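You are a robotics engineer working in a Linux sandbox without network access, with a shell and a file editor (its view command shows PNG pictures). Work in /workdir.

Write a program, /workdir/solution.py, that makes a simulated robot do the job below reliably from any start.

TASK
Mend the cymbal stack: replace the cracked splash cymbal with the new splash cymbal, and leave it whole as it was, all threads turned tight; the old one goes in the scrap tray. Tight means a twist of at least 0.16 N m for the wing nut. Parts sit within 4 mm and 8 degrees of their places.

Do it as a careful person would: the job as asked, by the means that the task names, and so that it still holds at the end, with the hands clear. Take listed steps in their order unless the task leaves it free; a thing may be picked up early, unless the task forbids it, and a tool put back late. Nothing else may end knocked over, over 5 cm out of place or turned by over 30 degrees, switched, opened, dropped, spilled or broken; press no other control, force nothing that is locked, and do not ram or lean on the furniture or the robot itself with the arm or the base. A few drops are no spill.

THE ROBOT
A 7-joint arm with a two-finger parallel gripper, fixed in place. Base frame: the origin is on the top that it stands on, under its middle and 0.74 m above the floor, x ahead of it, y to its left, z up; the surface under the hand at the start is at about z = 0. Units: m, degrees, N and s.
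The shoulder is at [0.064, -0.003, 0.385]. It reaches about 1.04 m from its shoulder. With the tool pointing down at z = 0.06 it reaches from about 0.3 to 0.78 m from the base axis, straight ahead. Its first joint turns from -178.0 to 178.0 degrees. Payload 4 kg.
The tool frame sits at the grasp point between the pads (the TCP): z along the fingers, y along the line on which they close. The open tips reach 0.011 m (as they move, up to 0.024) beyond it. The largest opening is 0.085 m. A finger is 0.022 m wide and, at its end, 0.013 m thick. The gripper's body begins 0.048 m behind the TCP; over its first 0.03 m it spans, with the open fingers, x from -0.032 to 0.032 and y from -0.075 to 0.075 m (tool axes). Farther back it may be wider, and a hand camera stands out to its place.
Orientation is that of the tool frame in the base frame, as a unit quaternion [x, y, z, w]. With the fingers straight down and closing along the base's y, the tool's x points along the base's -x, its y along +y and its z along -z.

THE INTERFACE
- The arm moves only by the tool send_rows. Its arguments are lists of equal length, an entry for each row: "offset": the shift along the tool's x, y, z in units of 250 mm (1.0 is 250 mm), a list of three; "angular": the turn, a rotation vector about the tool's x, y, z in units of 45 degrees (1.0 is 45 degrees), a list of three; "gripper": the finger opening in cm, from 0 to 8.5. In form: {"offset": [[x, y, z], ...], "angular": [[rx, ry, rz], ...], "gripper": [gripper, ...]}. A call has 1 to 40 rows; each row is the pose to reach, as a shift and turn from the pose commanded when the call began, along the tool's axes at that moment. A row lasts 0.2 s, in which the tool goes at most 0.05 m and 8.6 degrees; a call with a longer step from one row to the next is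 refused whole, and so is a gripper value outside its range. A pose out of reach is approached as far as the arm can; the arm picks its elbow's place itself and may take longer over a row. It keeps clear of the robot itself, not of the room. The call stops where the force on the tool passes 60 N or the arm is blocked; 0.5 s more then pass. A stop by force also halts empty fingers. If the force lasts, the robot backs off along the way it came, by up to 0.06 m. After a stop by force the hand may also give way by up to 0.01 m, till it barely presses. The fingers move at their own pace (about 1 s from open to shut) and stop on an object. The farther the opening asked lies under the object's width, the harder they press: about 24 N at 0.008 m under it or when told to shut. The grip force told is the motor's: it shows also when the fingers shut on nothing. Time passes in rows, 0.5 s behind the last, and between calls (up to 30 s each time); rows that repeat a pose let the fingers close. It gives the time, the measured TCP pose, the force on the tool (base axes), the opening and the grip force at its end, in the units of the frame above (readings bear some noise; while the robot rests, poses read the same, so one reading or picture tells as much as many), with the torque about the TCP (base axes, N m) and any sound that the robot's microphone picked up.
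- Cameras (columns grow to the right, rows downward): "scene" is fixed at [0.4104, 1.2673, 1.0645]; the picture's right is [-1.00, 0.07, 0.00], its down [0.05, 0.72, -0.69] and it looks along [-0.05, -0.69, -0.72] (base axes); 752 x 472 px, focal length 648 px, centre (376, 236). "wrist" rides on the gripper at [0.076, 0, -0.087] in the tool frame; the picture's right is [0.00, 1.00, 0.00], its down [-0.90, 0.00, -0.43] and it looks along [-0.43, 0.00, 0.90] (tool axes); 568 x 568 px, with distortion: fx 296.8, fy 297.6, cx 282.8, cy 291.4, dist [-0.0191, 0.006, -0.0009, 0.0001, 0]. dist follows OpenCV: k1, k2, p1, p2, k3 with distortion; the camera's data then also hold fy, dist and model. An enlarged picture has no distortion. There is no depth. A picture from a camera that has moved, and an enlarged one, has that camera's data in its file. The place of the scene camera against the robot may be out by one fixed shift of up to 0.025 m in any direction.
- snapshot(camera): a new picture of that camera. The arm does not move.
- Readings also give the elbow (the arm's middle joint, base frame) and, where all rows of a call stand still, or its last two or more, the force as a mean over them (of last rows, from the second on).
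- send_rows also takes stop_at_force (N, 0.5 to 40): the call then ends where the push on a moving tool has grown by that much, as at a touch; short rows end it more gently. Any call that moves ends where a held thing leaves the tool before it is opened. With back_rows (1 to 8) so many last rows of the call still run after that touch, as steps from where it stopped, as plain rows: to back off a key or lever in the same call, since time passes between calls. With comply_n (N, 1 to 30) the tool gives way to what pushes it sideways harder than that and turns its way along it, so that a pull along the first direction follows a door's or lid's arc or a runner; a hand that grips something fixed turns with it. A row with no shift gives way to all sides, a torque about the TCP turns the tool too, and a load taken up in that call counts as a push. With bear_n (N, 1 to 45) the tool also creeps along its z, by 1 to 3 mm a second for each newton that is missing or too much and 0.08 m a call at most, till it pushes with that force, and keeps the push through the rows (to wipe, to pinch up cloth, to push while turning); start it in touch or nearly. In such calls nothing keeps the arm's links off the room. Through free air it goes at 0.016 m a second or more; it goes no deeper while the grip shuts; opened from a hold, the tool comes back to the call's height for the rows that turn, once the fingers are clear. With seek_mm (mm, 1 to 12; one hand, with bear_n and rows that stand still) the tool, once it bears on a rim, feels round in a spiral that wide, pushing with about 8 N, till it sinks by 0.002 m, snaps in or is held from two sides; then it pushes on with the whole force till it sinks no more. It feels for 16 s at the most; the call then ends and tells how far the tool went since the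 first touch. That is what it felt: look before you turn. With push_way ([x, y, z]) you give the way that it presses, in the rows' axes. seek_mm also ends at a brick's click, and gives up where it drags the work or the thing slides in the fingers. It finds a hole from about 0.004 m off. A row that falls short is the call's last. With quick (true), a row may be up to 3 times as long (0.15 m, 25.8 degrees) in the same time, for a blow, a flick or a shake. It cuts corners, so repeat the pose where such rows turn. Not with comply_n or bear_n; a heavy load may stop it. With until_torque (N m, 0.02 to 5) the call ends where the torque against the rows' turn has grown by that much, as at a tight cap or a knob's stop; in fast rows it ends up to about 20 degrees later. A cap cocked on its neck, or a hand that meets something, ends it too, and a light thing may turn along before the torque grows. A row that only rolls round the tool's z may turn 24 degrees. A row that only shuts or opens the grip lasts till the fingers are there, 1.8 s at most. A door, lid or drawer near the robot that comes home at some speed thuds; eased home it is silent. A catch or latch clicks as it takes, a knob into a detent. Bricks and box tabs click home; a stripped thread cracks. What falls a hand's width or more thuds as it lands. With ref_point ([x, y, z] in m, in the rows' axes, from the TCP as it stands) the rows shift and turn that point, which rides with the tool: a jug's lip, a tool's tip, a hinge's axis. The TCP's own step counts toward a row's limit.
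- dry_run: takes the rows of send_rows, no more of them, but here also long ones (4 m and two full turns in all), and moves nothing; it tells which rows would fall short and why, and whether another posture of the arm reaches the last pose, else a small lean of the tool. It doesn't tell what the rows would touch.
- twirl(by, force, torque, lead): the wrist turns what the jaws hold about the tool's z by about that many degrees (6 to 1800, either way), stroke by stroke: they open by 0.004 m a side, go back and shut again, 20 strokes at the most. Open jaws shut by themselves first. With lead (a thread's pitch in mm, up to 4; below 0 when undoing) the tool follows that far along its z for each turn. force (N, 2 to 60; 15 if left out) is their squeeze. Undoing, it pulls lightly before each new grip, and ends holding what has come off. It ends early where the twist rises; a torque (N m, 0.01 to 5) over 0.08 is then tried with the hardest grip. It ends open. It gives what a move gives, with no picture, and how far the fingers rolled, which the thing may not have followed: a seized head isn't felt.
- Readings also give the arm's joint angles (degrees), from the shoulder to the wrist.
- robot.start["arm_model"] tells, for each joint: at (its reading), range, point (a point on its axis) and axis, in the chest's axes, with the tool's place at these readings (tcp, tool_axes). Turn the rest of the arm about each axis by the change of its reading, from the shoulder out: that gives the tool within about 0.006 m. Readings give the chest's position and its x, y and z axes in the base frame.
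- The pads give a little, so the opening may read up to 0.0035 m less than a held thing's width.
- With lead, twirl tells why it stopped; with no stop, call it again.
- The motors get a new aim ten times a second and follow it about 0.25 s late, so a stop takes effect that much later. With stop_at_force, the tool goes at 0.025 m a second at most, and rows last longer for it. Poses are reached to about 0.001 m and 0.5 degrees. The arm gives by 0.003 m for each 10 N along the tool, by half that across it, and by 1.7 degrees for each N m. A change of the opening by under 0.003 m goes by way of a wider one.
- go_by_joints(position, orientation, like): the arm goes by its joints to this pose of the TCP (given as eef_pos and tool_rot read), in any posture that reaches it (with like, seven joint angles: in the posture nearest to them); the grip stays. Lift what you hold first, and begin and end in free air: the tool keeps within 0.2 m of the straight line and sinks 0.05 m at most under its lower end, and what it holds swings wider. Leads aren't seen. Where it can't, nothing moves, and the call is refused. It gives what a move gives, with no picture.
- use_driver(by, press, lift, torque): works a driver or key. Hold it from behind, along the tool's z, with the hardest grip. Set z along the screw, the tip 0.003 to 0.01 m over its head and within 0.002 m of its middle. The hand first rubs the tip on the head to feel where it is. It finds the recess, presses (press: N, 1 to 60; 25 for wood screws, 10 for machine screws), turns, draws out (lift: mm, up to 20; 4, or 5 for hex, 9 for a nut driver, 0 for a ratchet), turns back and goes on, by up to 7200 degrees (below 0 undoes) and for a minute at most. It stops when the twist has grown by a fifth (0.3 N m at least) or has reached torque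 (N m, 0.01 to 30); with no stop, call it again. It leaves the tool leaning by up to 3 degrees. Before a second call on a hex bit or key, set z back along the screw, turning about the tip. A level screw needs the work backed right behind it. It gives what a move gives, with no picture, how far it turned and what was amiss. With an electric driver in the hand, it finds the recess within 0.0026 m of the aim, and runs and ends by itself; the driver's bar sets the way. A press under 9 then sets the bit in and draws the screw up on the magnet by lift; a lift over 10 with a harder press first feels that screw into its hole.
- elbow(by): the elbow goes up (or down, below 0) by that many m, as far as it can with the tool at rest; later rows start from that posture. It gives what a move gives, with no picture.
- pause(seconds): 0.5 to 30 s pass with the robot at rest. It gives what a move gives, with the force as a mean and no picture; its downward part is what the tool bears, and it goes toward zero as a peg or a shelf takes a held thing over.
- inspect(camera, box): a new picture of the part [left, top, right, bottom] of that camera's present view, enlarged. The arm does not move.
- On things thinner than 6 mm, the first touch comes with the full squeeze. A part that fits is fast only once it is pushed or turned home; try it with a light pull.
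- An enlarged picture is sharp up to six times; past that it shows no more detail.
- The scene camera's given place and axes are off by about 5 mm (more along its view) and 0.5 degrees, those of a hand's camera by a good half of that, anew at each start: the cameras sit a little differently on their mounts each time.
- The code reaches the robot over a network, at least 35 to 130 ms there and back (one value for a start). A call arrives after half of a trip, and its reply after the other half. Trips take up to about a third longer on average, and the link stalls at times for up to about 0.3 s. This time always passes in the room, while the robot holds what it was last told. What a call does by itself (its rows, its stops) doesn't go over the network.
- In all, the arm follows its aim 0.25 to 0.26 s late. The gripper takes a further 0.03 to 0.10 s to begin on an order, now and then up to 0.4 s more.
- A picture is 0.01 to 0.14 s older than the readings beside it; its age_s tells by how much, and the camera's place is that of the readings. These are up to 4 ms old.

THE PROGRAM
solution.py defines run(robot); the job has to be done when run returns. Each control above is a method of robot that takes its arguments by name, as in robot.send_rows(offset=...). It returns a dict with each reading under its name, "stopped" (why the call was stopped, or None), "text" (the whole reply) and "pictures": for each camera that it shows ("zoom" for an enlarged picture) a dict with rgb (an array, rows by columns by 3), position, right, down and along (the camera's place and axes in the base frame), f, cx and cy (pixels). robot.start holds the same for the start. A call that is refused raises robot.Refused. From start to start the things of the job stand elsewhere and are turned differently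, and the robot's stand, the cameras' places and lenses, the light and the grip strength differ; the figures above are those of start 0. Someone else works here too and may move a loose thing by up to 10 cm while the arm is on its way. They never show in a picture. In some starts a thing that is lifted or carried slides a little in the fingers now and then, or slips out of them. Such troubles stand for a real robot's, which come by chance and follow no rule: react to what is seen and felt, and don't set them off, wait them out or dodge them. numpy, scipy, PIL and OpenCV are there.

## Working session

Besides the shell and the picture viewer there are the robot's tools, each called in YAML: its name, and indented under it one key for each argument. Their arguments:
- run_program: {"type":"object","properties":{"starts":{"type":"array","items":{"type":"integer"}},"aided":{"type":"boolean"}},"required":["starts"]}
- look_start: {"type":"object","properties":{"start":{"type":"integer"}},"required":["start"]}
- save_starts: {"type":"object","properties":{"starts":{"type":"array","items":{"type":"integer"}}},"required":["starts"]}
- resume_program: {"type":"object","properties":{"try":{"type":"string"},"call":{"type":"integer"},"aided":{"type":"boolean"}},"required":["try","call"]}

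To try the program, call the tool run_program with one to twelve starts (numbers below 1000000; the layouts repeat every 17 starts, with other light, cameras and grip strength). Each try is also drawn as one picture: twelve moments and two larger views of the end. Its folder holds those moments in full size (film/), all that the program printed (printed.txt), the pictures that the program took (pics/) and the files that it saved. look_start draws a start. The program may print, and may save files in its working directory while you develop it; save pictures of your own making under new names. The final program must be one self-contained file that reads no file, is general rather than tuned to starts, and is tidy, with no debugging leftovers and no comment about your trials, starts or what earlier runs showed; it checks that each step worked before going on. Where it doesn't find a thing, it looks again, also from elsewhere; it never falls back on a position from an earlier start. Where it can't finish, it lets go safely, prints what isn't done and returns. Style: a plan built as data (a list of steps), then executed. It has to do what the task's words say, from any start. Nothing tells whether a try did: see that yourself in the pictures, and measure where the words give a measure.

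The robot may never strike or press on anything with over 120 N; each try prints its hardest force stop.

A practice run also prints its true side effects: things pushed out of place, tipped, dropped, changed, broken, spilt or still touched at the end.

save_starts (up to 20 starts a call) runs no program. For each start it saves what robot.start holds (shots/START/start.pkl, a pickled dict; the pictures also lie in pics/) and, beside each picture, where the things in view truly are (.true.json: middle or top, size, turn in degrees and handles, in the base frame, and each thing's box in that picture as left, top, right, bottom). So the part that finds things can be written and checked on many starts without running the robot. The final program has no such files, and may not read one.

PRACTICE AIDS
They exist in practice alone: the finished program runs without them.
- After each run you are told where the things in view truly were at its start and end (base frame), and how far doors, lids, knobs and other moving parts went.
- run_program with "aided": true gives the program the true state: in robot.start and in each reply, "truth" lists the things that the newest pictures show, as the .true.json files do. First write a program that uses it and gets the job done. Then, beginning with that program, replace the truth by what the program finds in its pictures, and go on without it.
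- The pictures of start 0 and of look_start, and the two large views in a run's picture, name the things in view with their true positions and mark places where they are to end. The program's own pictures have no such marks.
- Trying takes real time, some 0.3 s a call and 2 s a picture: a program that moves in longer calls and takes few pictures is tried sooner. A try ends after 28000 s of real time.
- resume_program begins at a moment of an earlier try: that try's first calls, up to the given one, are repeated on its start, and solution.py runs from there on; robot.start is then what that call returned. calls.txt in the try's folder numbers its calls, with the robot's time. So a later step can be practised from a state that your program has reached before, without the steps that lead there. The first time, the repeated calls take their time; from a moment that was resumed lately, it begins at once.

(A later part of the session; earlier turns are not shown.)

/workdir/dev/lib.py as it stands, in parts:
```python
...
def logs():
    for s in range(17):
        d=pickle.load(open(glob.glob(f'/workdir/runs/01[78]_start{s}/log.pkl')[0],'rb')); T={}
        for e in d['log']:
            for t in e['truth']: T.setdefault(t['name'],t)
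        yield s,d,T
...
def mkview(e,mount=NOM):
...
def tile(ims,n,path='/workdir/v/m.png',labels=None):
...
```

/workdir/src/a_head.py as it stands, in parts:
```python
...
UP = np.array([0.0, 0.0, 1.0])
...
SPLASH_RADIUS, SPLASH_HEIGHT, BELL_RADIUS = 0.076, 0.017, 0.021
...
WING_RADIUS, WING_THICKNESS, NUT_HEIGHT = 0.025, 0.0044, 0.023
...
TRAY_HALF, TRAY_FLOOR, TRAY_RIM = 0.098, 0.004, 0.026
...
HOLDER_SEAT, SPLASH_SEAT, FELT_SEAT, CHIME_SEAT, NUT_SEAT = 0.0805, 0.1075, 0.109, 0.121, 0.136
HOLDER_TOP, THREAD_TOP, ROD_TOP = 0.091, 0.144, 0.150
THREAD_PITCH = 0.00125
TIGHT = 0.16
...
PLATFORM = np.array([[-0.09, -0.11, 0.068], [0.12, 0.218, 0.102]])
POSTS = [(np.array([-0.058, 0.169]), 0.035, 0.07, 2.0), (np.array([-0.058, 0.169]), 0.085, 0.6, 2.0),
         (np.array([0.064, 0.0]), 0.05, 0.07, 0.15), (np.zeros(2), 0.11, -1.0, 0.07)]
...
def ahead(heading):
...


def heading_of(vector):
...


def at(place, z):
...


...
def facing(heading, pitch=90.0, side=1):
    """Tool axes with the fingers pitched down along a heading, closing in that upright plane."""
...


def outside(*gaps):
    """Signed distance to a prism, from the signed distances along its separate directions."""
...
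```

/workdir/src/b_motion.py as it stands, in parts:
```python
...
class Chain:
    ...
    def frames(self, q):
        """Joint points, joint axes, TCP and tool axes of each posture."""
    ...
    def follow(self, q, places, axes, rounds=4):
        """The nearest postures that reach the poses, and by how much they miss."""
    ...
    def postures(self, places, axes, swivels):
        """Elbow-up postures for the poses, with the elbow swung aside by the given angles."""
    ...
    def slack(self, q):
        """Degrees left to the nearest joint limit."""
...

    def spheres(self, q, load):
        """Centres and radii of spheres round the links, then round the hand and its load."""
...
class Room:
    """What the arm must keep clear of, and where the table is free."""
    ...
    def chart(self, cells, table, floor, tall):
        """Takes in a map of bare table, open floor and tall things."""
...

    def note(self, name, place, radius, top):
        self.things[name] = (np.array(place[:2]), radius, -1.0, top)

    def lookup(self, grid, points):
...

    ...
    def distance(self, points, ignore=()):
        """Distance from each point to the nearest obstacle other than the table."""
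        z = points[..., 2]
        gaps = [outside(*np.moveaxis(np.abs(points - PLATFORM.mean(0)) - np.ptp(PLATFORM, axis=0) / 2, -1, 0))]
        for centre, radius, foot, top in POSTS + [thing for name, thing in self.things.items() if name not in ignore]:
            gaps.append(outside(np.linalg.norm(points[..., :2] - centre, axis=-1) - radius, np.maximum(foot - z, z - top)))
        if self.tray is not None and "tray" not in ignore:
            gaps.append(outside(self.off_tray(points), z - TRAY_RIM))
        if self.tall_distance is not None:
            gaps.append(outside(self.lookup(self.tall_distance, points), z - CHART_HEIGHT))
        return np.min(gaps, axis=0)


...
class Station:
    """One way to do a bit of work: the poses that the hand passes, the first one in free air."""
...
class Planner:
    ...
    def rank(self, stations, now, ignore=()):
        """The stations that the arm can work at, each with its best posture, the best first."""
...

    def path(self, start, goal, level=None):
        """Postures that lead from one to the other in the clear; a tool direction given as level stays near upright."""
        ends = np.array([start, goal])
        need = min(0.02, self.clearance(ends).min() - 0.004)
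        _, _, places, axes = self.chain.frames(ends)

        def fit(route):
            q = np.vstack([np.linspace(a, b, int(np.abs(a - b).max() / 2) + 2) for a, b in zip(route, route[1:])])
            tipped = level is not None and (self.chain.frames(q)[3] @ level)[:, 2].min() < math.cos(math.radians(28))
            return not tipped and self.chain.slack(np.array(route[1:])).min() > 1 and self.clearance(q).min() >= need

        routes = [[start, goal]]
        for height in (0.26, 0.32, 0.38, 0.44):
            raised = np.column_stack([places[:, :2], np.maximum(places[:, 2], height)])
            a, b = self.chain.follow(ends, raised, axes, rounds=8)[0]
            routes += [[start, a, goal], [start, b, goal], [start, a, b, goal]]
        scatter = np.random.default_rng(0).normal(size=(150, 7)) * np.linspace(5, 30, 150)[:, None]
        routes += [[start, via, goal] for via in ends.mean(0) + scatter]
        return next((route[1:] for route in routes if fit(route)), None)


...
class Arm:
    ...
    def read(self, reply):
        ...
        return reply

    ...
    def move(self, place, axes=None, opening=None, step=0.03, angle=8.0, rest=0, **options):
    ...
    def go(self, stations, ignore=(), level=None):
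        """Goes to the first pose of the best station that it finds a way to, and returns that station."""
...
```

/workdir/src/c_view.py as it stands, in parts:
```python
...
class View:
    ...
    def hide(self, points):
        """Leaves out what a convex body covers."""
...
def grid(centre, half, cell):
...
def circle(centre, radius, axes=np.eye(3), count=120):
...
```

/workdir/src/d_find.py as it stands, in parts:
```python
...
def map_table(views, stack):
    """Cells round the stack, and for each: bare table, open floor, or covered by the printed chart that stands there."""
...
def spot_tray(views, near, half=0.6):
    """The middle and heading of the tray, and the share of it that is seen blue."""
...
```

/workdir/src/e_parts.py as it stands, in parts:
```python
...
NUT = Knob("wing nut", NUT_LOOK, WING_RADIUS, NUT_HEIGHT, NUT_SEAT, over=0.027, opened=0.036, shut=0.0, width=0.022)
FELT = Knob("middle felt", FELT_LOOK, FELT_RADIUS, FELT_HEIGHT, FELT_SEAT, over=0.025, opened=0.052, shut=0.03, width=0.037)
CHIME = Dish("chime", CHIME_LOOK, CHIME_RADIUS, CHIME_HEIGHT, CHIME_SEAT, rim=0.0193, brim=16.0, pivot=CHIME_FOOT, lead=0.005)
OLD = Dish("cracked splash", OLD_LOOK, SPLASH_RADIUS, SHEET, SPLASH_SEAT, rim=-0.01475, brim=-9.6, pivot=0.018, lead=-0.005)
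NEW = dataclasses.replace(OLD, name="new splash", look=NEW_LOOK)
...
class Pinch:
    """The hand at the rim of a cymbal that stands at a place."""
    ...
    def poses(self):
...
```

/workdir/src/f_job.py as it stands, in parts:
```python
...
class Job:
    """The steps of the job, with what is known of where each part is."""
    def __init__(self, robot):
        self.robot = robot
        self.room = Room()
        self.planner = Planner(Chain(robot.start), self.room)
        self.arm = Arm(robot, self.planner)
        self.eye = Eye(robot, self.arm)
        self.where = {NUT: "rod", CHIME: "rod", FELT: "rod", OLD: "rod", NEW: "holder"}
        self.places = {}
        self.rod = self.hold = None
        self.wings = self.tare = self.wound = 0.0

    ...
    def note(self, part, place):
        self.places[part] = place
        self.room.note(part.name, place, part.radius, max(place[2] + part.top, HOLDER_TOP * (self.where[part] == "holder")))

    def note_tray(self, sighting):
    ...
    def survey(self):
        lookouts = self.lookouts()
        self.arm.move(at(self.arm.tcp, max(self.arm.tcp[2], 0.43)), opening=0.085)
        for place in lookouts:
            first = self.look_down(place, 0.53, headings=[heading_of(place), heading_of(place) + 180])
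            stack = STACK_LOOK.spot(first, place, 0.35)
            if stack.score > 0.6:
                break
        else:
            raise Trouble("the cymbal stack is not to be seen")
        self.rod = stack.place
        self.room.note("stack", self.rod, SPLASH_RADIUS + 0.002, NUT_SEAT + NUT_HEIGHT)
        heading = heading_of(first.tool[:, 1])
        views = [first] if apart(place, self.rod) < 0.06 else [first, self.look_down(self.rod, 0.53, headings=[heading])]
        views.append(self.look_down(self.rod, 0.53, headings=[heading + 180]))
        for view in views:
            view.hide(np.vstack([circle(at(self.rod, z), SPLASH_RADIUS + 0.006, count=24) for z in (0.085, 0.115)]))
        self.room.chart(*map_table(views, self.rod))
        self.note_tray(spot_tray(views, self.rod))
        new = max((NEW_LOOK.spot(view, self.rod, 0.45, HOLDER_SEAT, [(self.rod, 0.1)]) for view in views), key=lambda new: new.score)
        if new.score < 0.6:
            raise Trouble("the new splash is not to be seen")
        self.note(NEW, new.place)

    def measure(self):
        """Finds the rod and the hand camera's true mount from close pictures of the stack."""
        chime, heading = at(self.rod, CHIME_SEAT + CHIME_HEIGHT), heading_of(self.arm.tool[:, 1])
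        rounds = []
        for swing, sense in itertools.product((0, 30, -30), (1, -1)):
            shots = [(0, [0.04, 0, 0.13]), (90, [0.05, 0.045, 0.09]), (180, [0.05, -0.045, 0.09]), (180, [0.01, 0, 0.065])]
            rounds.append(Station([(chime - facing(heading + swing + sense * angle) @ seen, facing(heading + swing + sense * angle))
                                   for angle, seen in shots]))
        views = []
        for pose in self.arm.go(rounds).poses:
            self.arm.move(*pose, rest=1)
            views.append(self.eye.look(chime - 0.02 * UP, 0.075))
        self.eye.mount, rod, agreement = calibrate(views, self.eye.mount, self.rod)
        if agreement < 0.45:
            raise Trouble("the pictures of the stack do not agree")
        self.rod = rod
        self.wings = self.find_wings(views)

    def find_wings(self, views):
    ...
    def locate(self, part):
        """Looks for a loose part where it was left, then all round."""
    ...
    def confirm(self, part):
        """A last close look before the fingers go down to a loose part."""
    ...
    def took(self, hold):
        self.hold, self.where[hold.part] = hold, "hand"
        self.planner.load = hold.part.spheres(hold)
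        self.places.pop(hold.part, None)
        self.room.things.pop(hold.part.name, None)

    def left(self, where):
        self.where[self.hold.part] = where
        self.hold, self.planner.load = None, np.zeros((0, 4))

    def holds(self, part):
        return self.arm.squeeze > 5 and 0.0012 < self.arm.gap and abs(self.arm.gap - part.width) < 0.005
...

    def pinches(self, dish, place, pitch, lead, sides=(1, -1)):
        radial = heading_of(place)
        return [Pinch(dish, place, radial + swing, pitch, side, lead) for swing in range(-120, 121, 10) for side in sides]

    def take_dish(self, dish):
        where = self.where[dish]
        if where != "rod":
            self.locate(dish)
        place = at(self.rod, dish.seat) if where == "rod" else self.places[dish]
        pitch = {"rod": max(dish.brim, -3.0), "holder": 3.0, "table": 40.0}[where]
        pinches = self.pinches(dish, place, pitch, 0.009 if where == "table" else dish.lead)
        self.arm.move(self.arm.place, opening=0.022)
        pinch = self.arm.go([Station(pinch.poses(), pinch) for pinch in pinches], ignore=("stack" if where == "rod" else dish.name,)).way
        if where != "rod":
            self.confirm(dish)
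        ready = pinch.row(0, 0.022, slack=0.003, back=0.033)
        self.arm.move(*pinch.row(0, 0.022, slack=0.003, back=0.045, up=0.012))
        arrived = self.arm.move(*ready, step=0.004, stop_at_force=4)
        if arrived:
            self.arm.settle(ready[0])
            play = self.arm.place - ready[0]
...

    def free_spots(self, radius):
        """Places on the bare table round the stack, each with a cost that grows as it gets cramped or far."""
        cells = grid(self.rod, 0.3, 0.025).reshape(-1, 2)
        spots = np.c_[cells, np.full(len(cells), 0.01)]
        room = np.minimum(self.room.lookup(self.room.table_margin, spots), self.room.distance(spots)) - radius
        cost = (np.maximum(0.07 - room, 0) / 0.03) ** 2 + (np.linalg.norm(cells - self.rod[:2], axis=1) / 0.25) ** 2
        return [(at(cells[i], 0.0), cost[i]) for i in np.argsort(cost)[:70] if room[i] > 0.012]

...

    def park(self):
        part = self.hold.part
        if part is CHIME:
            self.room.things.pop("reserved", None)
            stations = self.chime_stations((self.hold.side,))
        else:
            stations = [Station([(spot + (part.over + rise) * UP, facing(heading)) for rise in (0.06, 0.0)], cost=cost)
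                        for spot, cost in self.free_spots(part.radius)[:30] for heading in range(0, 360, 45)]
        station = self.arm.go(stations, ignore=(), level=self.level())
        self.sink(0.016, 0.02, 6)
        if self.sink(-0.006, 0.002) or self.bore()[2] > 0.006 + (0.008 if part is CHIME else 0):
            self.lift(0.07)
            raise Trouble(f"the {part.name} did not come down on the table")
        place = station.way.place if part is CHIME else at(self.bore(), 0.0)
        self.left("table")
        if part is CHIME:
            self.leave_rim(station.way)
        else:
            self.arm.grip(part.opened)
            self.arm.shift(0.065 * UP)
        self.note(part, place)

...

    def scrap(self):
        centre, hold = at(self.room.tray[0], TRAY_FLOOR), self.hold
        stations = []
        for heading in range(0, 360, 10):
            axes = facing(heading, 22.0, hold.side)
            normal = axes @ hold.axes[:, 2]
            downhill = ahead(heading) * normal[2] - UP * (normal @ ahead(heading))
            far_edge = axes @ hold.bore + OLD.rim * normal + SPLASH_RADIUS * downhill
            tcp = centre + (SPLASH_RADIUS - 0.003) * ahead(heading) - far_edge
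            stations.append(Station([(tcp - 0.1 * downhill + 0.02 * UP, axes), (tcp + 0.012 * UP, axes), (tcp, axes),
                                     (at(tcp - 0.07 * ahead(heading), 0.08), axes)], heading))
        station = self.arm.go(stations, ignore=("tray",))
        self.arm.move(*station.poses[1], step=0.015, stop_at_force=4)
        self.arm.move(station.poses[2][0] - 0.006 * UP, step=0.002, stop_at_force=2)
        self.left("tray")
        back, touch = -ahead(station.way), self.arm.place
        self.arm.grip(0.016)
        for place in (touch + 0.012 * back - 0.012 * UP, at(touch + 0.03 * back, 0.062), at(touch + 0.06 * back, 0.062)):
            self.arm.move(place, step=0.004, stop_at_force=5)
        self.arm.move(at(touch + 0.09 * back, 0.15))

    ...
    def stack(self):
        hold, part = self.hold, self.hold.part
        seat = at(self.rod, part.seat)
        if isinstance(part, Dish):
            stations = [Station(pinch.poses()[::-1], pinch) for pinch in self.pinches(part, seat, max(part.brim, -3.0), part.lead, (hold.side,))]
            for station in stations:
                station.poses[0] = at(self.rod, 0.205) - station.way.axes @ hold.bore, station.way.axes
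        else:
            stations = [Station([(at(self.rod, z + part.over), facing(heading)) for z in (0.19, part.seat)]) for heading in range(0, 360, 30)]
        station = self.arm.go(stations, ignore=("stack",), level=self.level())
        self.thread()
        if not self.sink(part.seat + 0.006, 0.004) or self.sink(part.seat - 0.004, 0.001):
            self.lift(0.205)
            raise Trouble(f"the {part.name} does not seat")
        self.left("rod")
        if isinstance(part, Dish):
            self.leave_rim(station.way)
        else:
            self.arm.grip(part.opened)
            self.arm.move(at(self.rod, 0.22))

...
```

View /workdir/v/m.png

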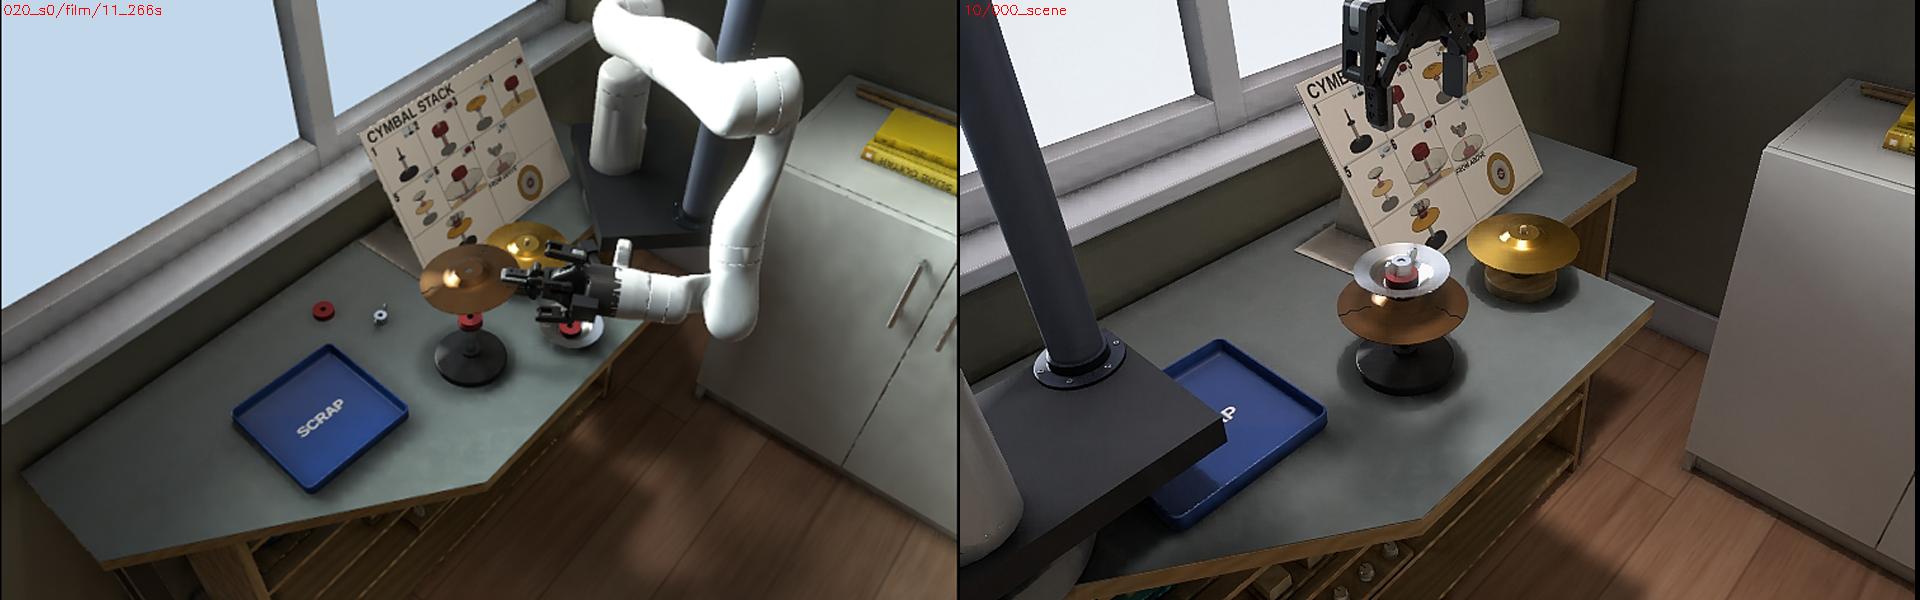

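```bash
cd /workdir && python3 - <<'E'
p='src/b_motion.py'; s=open(p).read()
s=s.replace('''    def note(self, name, place, radius, top):
        self.things[name] = (np.array(place[:2]), radius, -1.0, top)
''','''    def note(self, name, place, tiers):
        """Takes in a round thing as tiers of (radius, top)."""
        self.things[name] = [(np.array(place[:2]), radius, -1.0, top) for radius, top in tiers]
''')
s=s.replace('''POSTS + [thing for name, thing in self.things.items() if name not in ignore]:''','''sum((tiers for name, tiers in self.things.items() if name not in ignore), POSTS):''')
open(p,'w').write(s)
p='src/a_head.py'; s=open(p).read()
s=s.replace('''THREAD_PITCH =''','''STAND_TIERS = [(0.06, 0.016), (0.021, SPLASH_SEAT), (0.005, ROD_TOP)]
HOLDER_TIERS = [(0.05, 0.016), (0.019, HOLDER_SEAT), (0.005, HOLDER_TOP)]
THREAD_PITCH =''')
open(p,'w').write(s)
p='src/f_job.py'; s=open(p).read()
s=s.replace('''        self.room.note(part.name, place, part.radius, max(place[2] + part.top, HOLDER_TOP * (self.where[part] == "holder")))
''','''        self.room.note(part.name, place, [(part.radius, place[2] + part.top)])
        if self.where[part] == "holder":
            self.room.note("holder", place, HOLDER_TIERS)

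    def note_stack(self):
        self.room.note("stack", self.rod, STAND_TIERS + [(part.radius, part.seat + part.top)
                                                         for part, where in self.where.items() if where == "rod"])
''')
s=s.replace('''        self.room.note("stack", self.rod, SPLASH_RADIUS + 0.002, NUT_SEAT + NUT_HEIGHT)
''','''        self.note_stack()
''')
s=s.replace('''        self.rod = rod
''','''        self.rod = rod
        self.note_stack()
''')
s=s.replace('''        self.room.things.pop(hold.part.name, None)
''','''        self.room.things.pop(hold.part.name, None)
        self.note_stack()
''')
s=s.replace('''        self.hold, self.planner.load = None, np.zeros((0, 4))
''','''        self.hold, self.planner.load = None, np.zeros((0, 4))
        self.note_stack()
''')
s=s.replace("self.places = {}\n","self.places, self.lanes = {}, {}\n")
s=s.replace('''ignore=("stack" if where == "rod" else dish.name,)).way''','''ignore=("stack",) if where == "rod" else (dish.name, where)).way''')
a=s.index("    def free_spots"); b=s.index("    def park(self)")
s=s[:a]+'''    def free_spots(self, part):
        """Places on the bare table round the stack, each with a cost that grows as it gets cramped, far or in the way."""
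        cells = grid(self.rod, 0.35, 0.025).reshape(-1, 2)
        spots = np.c_[cells, np.full(len(cells), 0.01)]
        room = np.minimum(self.room.lookup(self.room.table_margin, spots), self.room.distance(spots)) - part.radius
        cost = (np.maximum(0.07 - room, 0) / 0.03) ** 2 + (np.linalg.norm(cells - self.rod[:2], axis=1) / 0.25) ** 2
        for user, lane in self.lanes.items():
            if user is not part:
                aside = np.linalg.norm(cells[:, None] - lane[:, :2], axis=2).min(axis=1) - part.radius
                cost += (np.maximum(0.07 - aside, 0) / 0.03) ** 2
        return [(at(cells[i], 0.0), cost[i]) for i in np.argsort(cost) if room[i] > 0.012]

    def chime_stations(self, sides):
        return [Station(pinch.poses()[::-1], pinch, cost) for spot, cost in self.free_spots(CHIME)[:70]
                for pinch in self.pinches(CHIME, spot, 40.0, CHIME.lead, sides)[::2]]

    def reserve(self):
        """Notes the lanes in which the hand will work low over the table, so that nothing gets parked in them."""
        def keep(user, stations, ignore):
            for station in self.planner.rank(stations, self.arm.joints, ignore)[:1]:
                place, axes = min(station.poses, key=lambda pose: pose[0][2])
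                self.lanes[user] = place - np.linspace(-0.06, 0.15, 8)[:, None] * ahead(heading_of(axes[:, 2]))

        on_rod = self.pinches(OLD, at(self.rod, OLD.seat), -3.0, OLD.lead)
        keep(OLD, [Station(pinch.poses(), pinch) for pinch in on_rod], ("stack",))
        keep(NEW, [Station(pinch.poses(), pinch) for pinch in self.pinches(NEW, self.places[NEW], 3.0, NEW.lead)], (NEW.name, "holder"))
        keep("tray", self.tray_stations(on_rod[0].hold()), ("tray", "stack"))
        keep(CHIME, self.chime_stations((1,)), ())

'''+s[b:]
s=s.replace('''            self.room.things.pop("reserved", None)
''','')
s=s.replace("self.free_spots(part.radius)[:30]","self.free_spots(part)[:30]")
a=s.index("    def scrap(self)"); b=s.index("        self.arm.move(*station.poses[1], step=0.015")
s=s[:a]+'''    def tray_stations(self, hold):
        """Ways to bring the far edge of the held splash down on the floor of the tray."""
        middle, turned = self.room.tray
        stations = []
        for heading, offset in itertools.product(range(0, 360, 10), [0 * UP] + [0.012 * ahead(turned + a) for a in range(0, 360, 90)]):
            axes = facing(heading, 22.0, hold.side)
            normal = axes @ hold.axes[:, 2]
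            downhill = ahead(heading) * normal[2] - UP * (normal @ ahead(heading))
            far_edge = axes @ hold.bore + OLD.rim * normal + SPLASH_RADIUS * downhill
            tcp = at(middle, TRAY_FLOOR) + offset + (SPLASH_RADIUS - 0.003) * ahead(heading) - far_edge
            start = tcp - 0.04 * ahead(heading) + 0.07 * UP + 6 * offset
            stations.append(Station([(start, axes), (tcp + 0.03 * UP + 0.6 * offset, axes), (tcp, axes),
                                     (at(tcp - 0.07 * ahead(heading), 0.08), axes)], heading, 0.7 * offset.any()))
        return stations

    def scrap(self):
        station = self.arm.go(self.tray_stations(self.hold), ignore=("tray",))
'''+s[b:]
open(p,'w').write(s)
E
cat > dev/t10.py <<'E'
exec(open('/workdir/dev/lib.py').read())
class Fake:
    def __init__(s,st): s.start=st
def mkjob(s,d,T):
    st=pickle.load(open(f'/workdir/shots/{s}/start.pkl','rb'))
    job=Job(Fake(st)); room=job.room
    job.rod=rod=at(T['cymbal stand']['centre'],0); job.note_stack(); job.note(NEW,at(T['new splash cymbal']['centre'],HOLDER_SEAT))
    views=[mkview(e) for e in d['log'][:4]]
    for view in views: view.hide(np.vstack([circle(at(rod, z), SPLASH_RADIUS + 0.006, count=24) for z in (0.085, 0.115)]))
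    room.chart(*map_table(views,rod)); tr=spot_tray(views,rod); room.tray=tr.place[:2],tr.heading
    q,_=job.planner.chain.postures(np.array([at(rod,0.3)]),np.array([facing(heading_of(rod))]),np.array([0])); job.arm.joints=q[0]
    return job
if __name__=='__main__':
  for s,d,T in logs():
    job=mkjob(s,d,T); job.reserve(); pl=job.planner; rod=job.rod
    for p in (NUT,CHIME,FELT):
        job.where[p]='table'; job.note_stack()
        if p is CHIME:
            pl.load=CHIME.spheres(Pinch(CHIME,at(rod,CHIME.seat),0,16.,1,CHIME.lead).hold())
            r=pl.rank(job.chime_stations((1,)),job.arm.joints); c=r[0].cost; sp=r[0].way.place; pl.load=np.zeros((0,4))
        else: sp,c=job.free_spots(p)[0]
        job.note(p,sp); print(p.name,(sp-rod)[:2],round(c,1),end='; ')
    r=pl.rank([Station(p.poses(),p) for p in job.pinches(OLD,at(rod,OLD.seat),-3.,OLD.lead)],job.arm.joints,('stack',)); print('old',round(r[0].cost,1),r[0].way.side,end='; ')
    job.where[OLD]='hand'; job.note_stack()
    out=[]
    for side in (1,-1):
        hold=Pinch(OLD,at(rod,OLD.seat),0,-3.0,side,OLD.lead).hold(); pl.load=OLD.spheres(hold)
        r=pl.rank(job.tray_stations(hold),job.arm.joints,('tray',))
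        out.append((len(r),[(x.way,round(float(x.cost),1)) for x in r[:1]]))
    pl.load=np.zeros((0,4))
    r=pl.rank([Station(p.poses(),p) for p in job.pinches(NEW,job.places[NEW],3.,NEW.lead)],job.arm.joints,(NEW.name,'holder')); print('new',round(r[0].cost,1),r[0].way.side,end='; ')
    print(s,out)
E
python3 dev/t10.py
```

```text
wing nut [ 0.1  -0.12] 1.5; chime [ 0.2 -0.2] 9.7; middle felt [-0.15 -0.05] 1.8; old 4.5 -1; new 3.4 -1; 0 [(13, [(340, 0.5)]), (10, [(340, 0.3)])]
wing nut [-0.1  -0.15] 0.6; chime [ 0.18 -0.05] 17.9; middle felt [0.   0.15] 1.1; old 0.5 -1; new 0.5 -1; 1 [(14, [(240, 3.1)]), (12, [(240, 2.9)])]
wing nut [ 0.13 -0.07] 2.8; chime [ 0.25 -0.15] 9.6; middle felt [ 0.   -0.12] 2.4; old 4.5 -1; new 7.4 -1; 2 [(16, [(340, 0.6)]), (14, [(340, 0.6)])]
wing nut [ 0.13 -0.1 ] 0.9; chime [ 0.25 -0.15] 9.1; middle felt [-0.05  0.13] 2.0; old 4.4 -1; new 4.3 -1; 3 [(18, [(340, 0.4)]), (13, [(340, 0.2)])]
wing nut [-0.05 -0.15] 1.6; chime [ 0.25 -0.15] 9.7; middle felt [-0.1  -0.22] 1.7; old 6.1 1; Traceback (most recent call last):
  File "/workdir/dev/t10.py", line 31, in <module>
    r=pl.rank([Station(p.poses(),p) for p in job.pinches(NEW,job.places[NEW],3.,NEW.lead)],job.arm.joints,(NEW.name,'holder')); print('new',round(r[0].cost,1),r[0].way.side,end='; ')
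                                                                                                                                                  ~^^^
IndexError: list index out of range
```

```bash
cd /workdir && cat > dev/t11.py <<'E'
__name__='x'
exec(open('/workdir/dev/t10.py').read())
def explain(pl,st,ignore):
    q=st.posture[None]; out=[]
    for place,axes in st.poses:
        for _ in range(3): q,_=pl.chain.follow(q,place[None],axes[None])
        c,r,l=pl.chain.spheres(q,pl.load)
        g=np.minimum(pl.room.distance(c),c[...,2])-r
        if out: g[:,l:]=pl.room.distance(c[:,l:],ignore)-r[l:]
        i=g[0].argmin(); out.append(f"{g[0,i]*1e3:.0f}@{i}")
    w=np.array([p-pl.chain.hand*a[:,2] for p,a in st.poses])
    return f"c{st.cost:.1f} gaps {out} slack {pl.chain.slack(q)[0]:.0f} q{q[0].round(0)} unseen {pl.room.lookup(pl.room.unseen,w).max():.1f}"
def draw(job,stations):
    room=job.room; n=room.table_margin.shape[0]
    im=np.zeros((n,n,3),np.float32); im[room.table_margin>0]=(90,110,100); im[room.unseen>0.5]+=(50,0,0); im[room.tall_distance==0]=(220,220,180)
    im=cv2.resize(im,None,fx=2,fy=2,interpolation=0)
    P=lambda p: tuple(int(v) for v in (np.array(p[:2])-room.cells[0,0])/Room.CELL*2)
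    cv2.rectangle(im,P(PLATFORM[0]),P(PLATFORM[1]),(60,60,60),-1)
    for ts in room.things.values():
        for c,r,_,_ in ts: cv2.circle(im,P(c),int(r/Room.CELL*2),(255,200,0),1)
    c,h=room.tray; cv2.polylines(im,[np.array([P(at(c,0)+TRAY_HALF*1.414*ahead(h+45+90*k)) for k in range(4)])],True,(0,80,255),1)
    for st,col in stations:
        q=st.posture[None]; p,a=min(st.poses,key=lambda x:x[0][2])
        for _ in range(3): q,_=job.planner.chain.follow(q,p[None],a[None])
        j=job.planner.chain.frames(q)[0][0]
        cv2.polylines(im,[np.array([P(x) for x in (j[1],j[3],j[5],p,p-0.1*a[:,2],p-0.1*a[:,2]+0.1*a[:,0])])],False,col,1)
    return im[::-1][100:-100,100:-100]
ims=[];lab=[]
for s,d,T in logs():
    if s not in (0,1,4,8,10,13,14,16): continue
    job=mkjob(s,d,T); pl=job.planner; rod=job.rod; sts=[]
    job.where[NUT]=job.where[CHIME]=job.where[FELT]='table'; job.note_stack()
    r=pl.rank([Station(p.poses(),p) for p in job.pinches(OLD,at(rod,OLD.seat),-3.,OLD.lead)],job.arm.joints,('stack',)); print(s,'old',explain(pl,r[0],('stack',))); sts.append((r[0],(255,0,0)))
    r=pl.rank([Station(p.poses(),p) for p in job.pinches(NEW,job.places[NEW],3.,NEW.lead)],job.arm.joints,(NEW.name,'holder'))
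    if r: print(s,'new',explain(pl,r[0],(NEW.name,'holder'))); sts.append((r[0],(0,255,0)))
    r=pl.rank(job.chime_stations((1,-1)),job.arm.joints); print(s,'chime',explain(pl,r[0],())); sts.append((r[0],(255,255,255)))
    ims.append(draw(job,sts)); lab.append(s)
tile(ims,4,labels=lab)
E
python3 dev/t11.py
```

```text
0 old c4.5 gaps ['10@1', '11@1', '23@1', '25@1'] slack 13 q[ 93.  80.  -8.  89.  75. 104.  99.] unseen 0.1
0 new c3.0 gaps ['26@1', '26@1', '32@20', '36@1'] slack 12 q[ 89.  79. -10.  86.  39. 105.  92.] unseen -0.0
0 chime c3.9 gaps ['47@1', '45@1', '37@1', '36@1'] slack 20 q[ 89.  74. -13.  59.  30.  97. -77.] unseen 0.0
1 old c0.5 gaps ['48@17', '37@9', '37@9', '93@20'] slack 22 q[  3.  82.  13.  76.  55.  95. 115.] unseen 0.0
1 new c0.5 gaps ['51@17', '39@12', '39@12', '120@12'] slack 26 q[ 21.  77.  13.  93.  26.  91. 106.] unseen 0.0
1 chime c4.2 gaps ['84@18', '90@12', '90@12', '128@17'] slack 38 q[ -9.  77.  -1.  50.  49.  79. -39.] unseen 0.0
4 old c6.1 gaps ['1@1', '3@1', '1@21', '14@1'] slack 15 q[ 96.  81.   2.  75.  64. 102. -69.] unseen -0.0
4 chime c4.0 gaps ['68@0', '66@0', '57@1', '54@1'] slack 25 q[ 84.  85.  -1.  27.  46.  92. -32.] unseen 0.0
8 old c0.8 gaps ['48@18', '37@9', '37@9', '88@21'] slack 27 q[ 57.  80.  13.  86.  56.  90. -71.] unseen 0.0
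8 new c0.8 gaps ['51@17', '39@12', '39@12', '91@0'] slack 21 q[ 66.  78.  12.  86.  24.  96. 107.] unseen 0.0
8 chime c3.5 gaps ['83@19', '85@17', '90@12', '113@17'] slack 35 q[ 39.  77.  -1.  49.  47.  82. -40.] unseen 0.0
10 old c0.4 gaps ['48@17', '37@9', '37@9', '108@9'] slack 24 q[ 32.  79.  -3.  94. -67.  93.  82.] unseen 0.0
10 new c0.4 gaps ['51@17', '39@12', '39@12', '69@21'] slack 24 q[ 52.  89.  -1.  45. -81.  93.  45.] unseen 0.0
10 chime c4.3 gaps ['84@18', '90@12', '90@12', '155@12'] slack 46 q[  22.   61.    3.   99.  -45.   66. -106.] unseen 0.0
13 old c4.5 gaps ['10@1', '11@1', '23@1', '25@1'] slack 13 q[ 93.  80.  -8.  89.  75. 104.  99.] unseen 0.1
13 new c4.1 gaps ['16@1', '17@1', '23@1', '22@1'] slack 13 q[ 93.  78.   1.  82.  28. 104. 100.] unseen 0.0
13 chime c3.8 gaps ['48@1', '45@1', '37@1', '36@1'] slack 20 q[ 89.  74. -13.  59.  30.  97. -77.] unseen -0.0
14 old c6.2 gaps ['6@1', '7@1', '19@1', '21@1'] slack 8 q[ 94.  81.  -9.  83.  65. 109. 101.] unseen 0.0
14 new c4.2 gaps ['15@1', '16@1', '21@1', '21@1'] slack 13 q[ 94.  78.   1.  83.  27. 104.  99.] unseen 0.0
14 chime c3.5 gaps ['71@0', '69@0', '62@1', '59@1'] slack 26 q[ 82.  85.  -1.  28.  46.  91. -32.] unseen 0.0
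16 old c3.2 gaps ['26@1', '27@1', '37@9', '40@1'] slack 9 q[ 88.  80.  -9.  84.  65. 108. 100.] unseen -0.0
16 new c2.3 gaps ['38@1', '39@12', '30@21', '45@1'] slack 14 q[ 86.  78.   1.  83.  28. 103.  99.] unseen 0.0
16 chime c4.1 gaps ['70@0', '68@0', '61@1', '59@1'] slack 21 q[ 82.  83.  -1.  32.  40.  96. -41.] unseen 0.0
```

View /workdir/v/m.png

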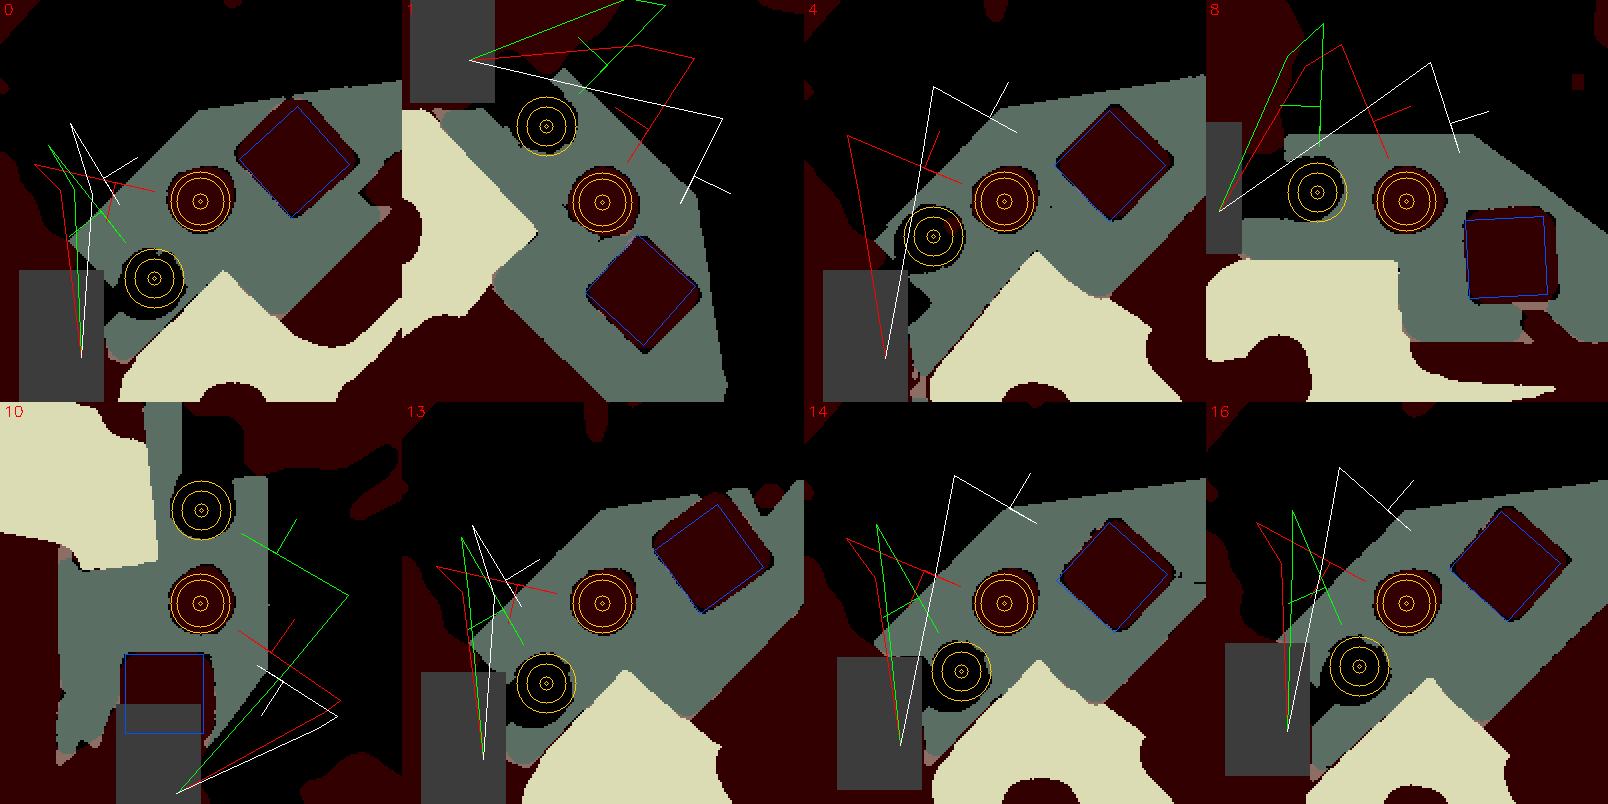

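```bash
cd /workdir && python3 - <<'E'
p='src/b_motion.py'; s=open(p).read()
s=s.replace('''    def path(self, start, goal, level=None):''','''    def sweep(self, station):
        """Spheres (x, y, z, radius) round all that the arm passes at a station."""
        q, spheres = station.posture[None], []
        for place, axes in station.poses:
            q = self.chain.follow(q, place[None], axes[None], rounds=8)[0]
            centres, radii, _ = self.chain.spheres(q, self.load)
            spheres.append(np.c_[centres[0], radii])
        return np.vstack(spheres)

    def path(self, start, goal, level=None):''')
open(p,'w').write(s)
p='src/f_job.py'; s=open(p).read()
a=s.index("    def pinches(self"); b=s.index("        if where != \"rod\":\n            self.confirm(dish)")
s=s[:a]+'''    def pinches(self, dish, where, place, sides=(1, -1), step=6):
        """Stations at the rim of a cymbal; a steeper hand spares the wrist, but tilts the cymbal more."""
        pitches = {"rod": (16.0,) if dish is CHIME else (-3.0, 3.0), "holder": (3.0, 9.0, 15.0), "table": (40.0,)}[where]
        pinches = [Pinch(dish, place, heading_of(place) + swing, pitch, side, 0.009 if where == "table" else dish.lead)
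                   for swing in range(-150, 151, step) for pitch in pitches for side in sides]
        return [Station(pinch.poses(), pinch, (pinch.pitch - pitches[0]) / (4 if where == "rod" else 8)) for pinch in pinches]

    def take_dish(self, dish):
        where = self.where[dish]
        if where != "rod":
            self.locate(dish)
        place = at(self.rod, dish.seat) if where == "rod" else self.places[dish]
        self.arm.move(self.arm.place, opening=0.022)
        pinch = self.arm.go(self.pinches(dish, where, place), ignore=("stack",) if where == "rod" else (dish.name, where)).way
'''+s[b:]
a=s.index("        for user, lane in self.lanes.items():"); b=s.index("    def park(self)")
s=s[:a]+'''        for user, lane in self.lanes.items():
            if user is not part:
                aside = np.linalg.norm(cells[:, None] - lane[:, :2], axis=2) - part.radius
                cost += (np.maximum(0.04 - (outside(aside, lane[:, 2] - part.top) - lane[:, 3]).min(axis=1), 0) / 0.02) ** 2
        return [(at(cells[i], 0.0), cost[i]) for i in np.argsort(cost) if room[i] > 0.012]

    def chime_stations(self, sides):
        return [Station(station.poses[::-1], dataclasses.replace(station.way, lead=CHIME.lead), cost)
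                for spot, cost in self.free_spots(CHIME)[:60] for station in self.pinches(CHIME, "table", spot, sides, 20)]

    def reserve(self):
        """Notes the lanes in which the arm will work low over the table, so that nothing gets parked in them."""
        def keep(user, stations, ignore):
            for station in self.planner.rank(stations, self.arm.joints, ignore)[:1]:
                self.lanes[user] = self.planner.sweep(station)

        on_rod = self.pinches(OLD, "rod", at(self.rod, OLD.seat))
        keep(OLD, on_rod, ("stack",))
        keep(NEW, self.pinches(NEW, "holder", self.places[NEW]), (NEW.name, "holder", "stack"))
        keep("tray", self.tray_stations(on_rod[0].way.hold()), ("tray", "stack"))
        keep(CHIME, self.chime_stations((1, -1)), ())

'''+s[b:]
a=s.index("            stations = [Station(pinch.poses()[::-1], pinch) for pinch in self.pinches(part, seat"); b=s.index("        else:\n            stations = [Station([(at(self.rod, z + part.over)")
s=s[:a]+'''            stations = self.pinches(part, "rod", seat, (hold.side,))
            for station in stations:
                station.poses = [(at(self.rod, 0.205) - station.way.axes @ hold.bore, station.way.axes)] + station.poses[2::-1]
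'''+s[b:]
open(p,'w').write(s)
E
cat > dev/t12.py <<'E'
__name__='x'
exec(open('/workdir/dev/t11.py').read().split('ims=[]')[0])
ims=[];lab=[]
for s,d,T in logs():
    t0=time.process_time()
    job=mkjob(s,d,T); job.reserve(); pl=job.planner; rod=job.rod; sts=[]; print(s,end=' ')
    def best(name,stations,ignore,col=None):
        r=pl.rank(stations,job.arm.joints,ignore)
        if not r: print(name,'NONE',end='; '); return None
        w=r[0].way
        print(name,round(r[0].cost,1),f"p{w.pitch:.0f}s{w.side}" if isinstance(w,Pinch) else '',end='; ')
        if col: sts.append((r[0],col))
        return r[0]
    for p in (NUT,CHIME,FELT):
        if p is CHIME:
            h=best('chime',job.pinches(CHIME,'rod',at(rod,CHIME.seat)),('stack',)).way.hold()
            job.where[p]='table'; job.note_stack(); pl.load=CHIME.spheres(h)
            r=best('park',job.chime_stations((h.side,)),(),(255,255,255)); sp=r.way.place; pl.load=np.zeros((0,4))
        else: sp,c=job.free_spots(p)[0]; print(p.name[-4:],round(c,1),end='; ')
        job.where[p]='table'; job.note_stack(); job.note(p,sp)
    h=best('old',job.pinches(OLD,'rod',at(rod,OLD.seat)),('stack',),(255,0,0)).way.hold()
    job.where[OLD]='hand'; job.note_stack(); pl.load=OLD.spheres(h)
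    best('tray',job.tray_stations(h),('tray',),(0,100,255)); pl.load=np.zeros((0,4))
    r=best('new',job.pinches(NEW,'holder',job.places[NEW]),(NEW.name,'holder'),(0,255,0))
    if r: best('put',job.pinches(NEW,'rod',at(rod,OLD.seat),(r.way.side,)),('stack',))
    job.where[NEW]=job.where[FELT]='rod'; job.note_stack(); job.room.things.pop(NEW.name)
    best('rechime',job.pinches(CHIME,'table',job.places[CHIME]),(CHIME.name,))
    print(f'{time.process_time()-t0:.0f}s')
    ims.append(draw(job,sts)); lab.append(s)
tile(ims[:16] if 0 else [ims[i] for i in (0,1,2,4,7,8,10,11,12,13,14,16)],4,labels=(0,1,2,4,7,8,10,11,12,13,14,16))
E
python3 dev/t12.py
```

```text
0  nut 0.5; chime 0.8 p16s-1; park 9.2 p40s-1; felt 1.3; old 4.2 p-3s-1; tray 0.5 ; new 7.0 p15s1; put 4.5 p-3s1; rechime 0.3 p40s-1; 19s
1  nut 0.6; chime 0.2 p16s-1; park 6.7 p40s-1; felt 1.0; old 0.5 p-3s-1; tray 2.9 ; new 0.4 p3s-1; put 0.5 p-3s-1; rechime 0.2 p40s-1; 14s
2  nut 1.1; chime 0.8 p16s-1; park 6.0 p40s-1; felt 1.4; old 4.2 p-3s-1; tray 3.1 ; new 3.5 p15s-1; put 4.2 p-3s-1; rechime 0.2 p40s-1; 12s
3  nut 0.5; chime 0.8 p16s-1; park 7.0 p40s-1; felt 1.2; old 4.2 p-3s-1; tray 2.9 ; new 2.3 p15s-1; put 4.2 p-3s-1; rechime 0.2 p40s-1; 28s
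4  nut 0.8; chime 0.8 p16s-1; park 6.0 p40s-1; felt 1.2; old 5.8 p-3s1; tray 3.2 ; new NONE; rechime 0.2 p40s-1; 20s
5  nut 0.5; chime 0.3 p16s-1; park 6.3 p40s-1; felt 1.3; old 2.0 p-3s-1; tray 2.9 ; new 1.2 p9s-1; put 2.0 p-3s-1; rechime 0.2 p40s-1; 25s
6  nut 0.5; chime 0.2 p16s-1; park 11.7 p40s-1; felt 1.0; old 0.4 p-3s-1; tray 0.2 ; new 0.3 p3s-1; put 0.4 p-3s-1; rechime 4.8 p40s-1; 28s
7  nut 0.6; chime 0.2 p16s-1; park 13.3 p40s-1; felt 1.0; old 0.6 p-3s-1; tray 0.2 ; new 2.5 p3s-1; put 0.6 p-3s-1; rechime 0.2 p40s-1; 23s
8  nut 0.9; chime 0.2 p16s-1; park 5.3 p40s-1; felt 1.2; old 0.5 p-3s-1; tray 1.2 ; new 0.9 p3s-1; put 0.5 p-3s-1; rechime 0.2 p40s-1; 19s
9  nut 0.7; chime 0.8 p16s-1; park 5.9 p40s-1; felt 1.6; old 4.8 p3s1; tray 3.1 ; new 8.6 p15s-1; put 5.6 p3s-1; rechime 0.2 p40s-1; 13s
10  nut 0.5; chime 0.2 p16s-1; park 6.9 p40s-1; felt 2.0; old 0.5 p-3s-1; tray NONE; new 0.4 p3s-1; put 0.5 p-3s-1; rechime 3.9 p40s-1; 21s
11  nut 0.5; chime 0.2 p16s-1; park 4.8 p40s-1; felt 1.3; old 0.4 p-3s-1; tray 1.9 ; new 0.3 p3s-1; put 0.4 p-3s-1; rechime 0.2 p40s-1; 23s
12  nut 0.5; chime 0.3 p16s-1; park 5.9 p40s-1; felt 1.4; old 2.2 p-3s-1; tray 2.9 ; new 2.1 p15s-1; put 2.2 p-3s-1; rechime 0.2 p40s-1; 18s
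13  nut 0.5; chime 0.8 p16s-1; park 6.5 p40s-1; felt 0.7; old 4.2 p-3s-1; tray 2.8 ; new 2.4 p15s-1; put 4.2 p-3s-1; rechime 0.2 p40s-1; 20s
14  nut 0.5; chime 1.1 p16s-1; park 5.4 p40s-1; felt 1.2; old 5.7 p3s-1; tray 2.9 ; new 2.2 p15s-1; put 5.7 p3s-1; rechime 0.2 p40s-1; 18s
15  nut 1.1; chime 0.4 p16s-1; park 6.9 p40s-1; felt 1.2; old 3.1 p-3s-1; tray 2.6 ; new 2.4 p15s-1; put 3.1 p-3s-1; rechime 0.2 p40s-1; 14s
16  nut 0.5; chime 0.4 p16s-1; park 6.6 p40s-1; felt 1.0; old 3.1 p-3s-1; tray 2.9 ; new 1.7 p9s-1; put 3.1 p-3s-1; rechime 0.2 p40s-1; 28s
```

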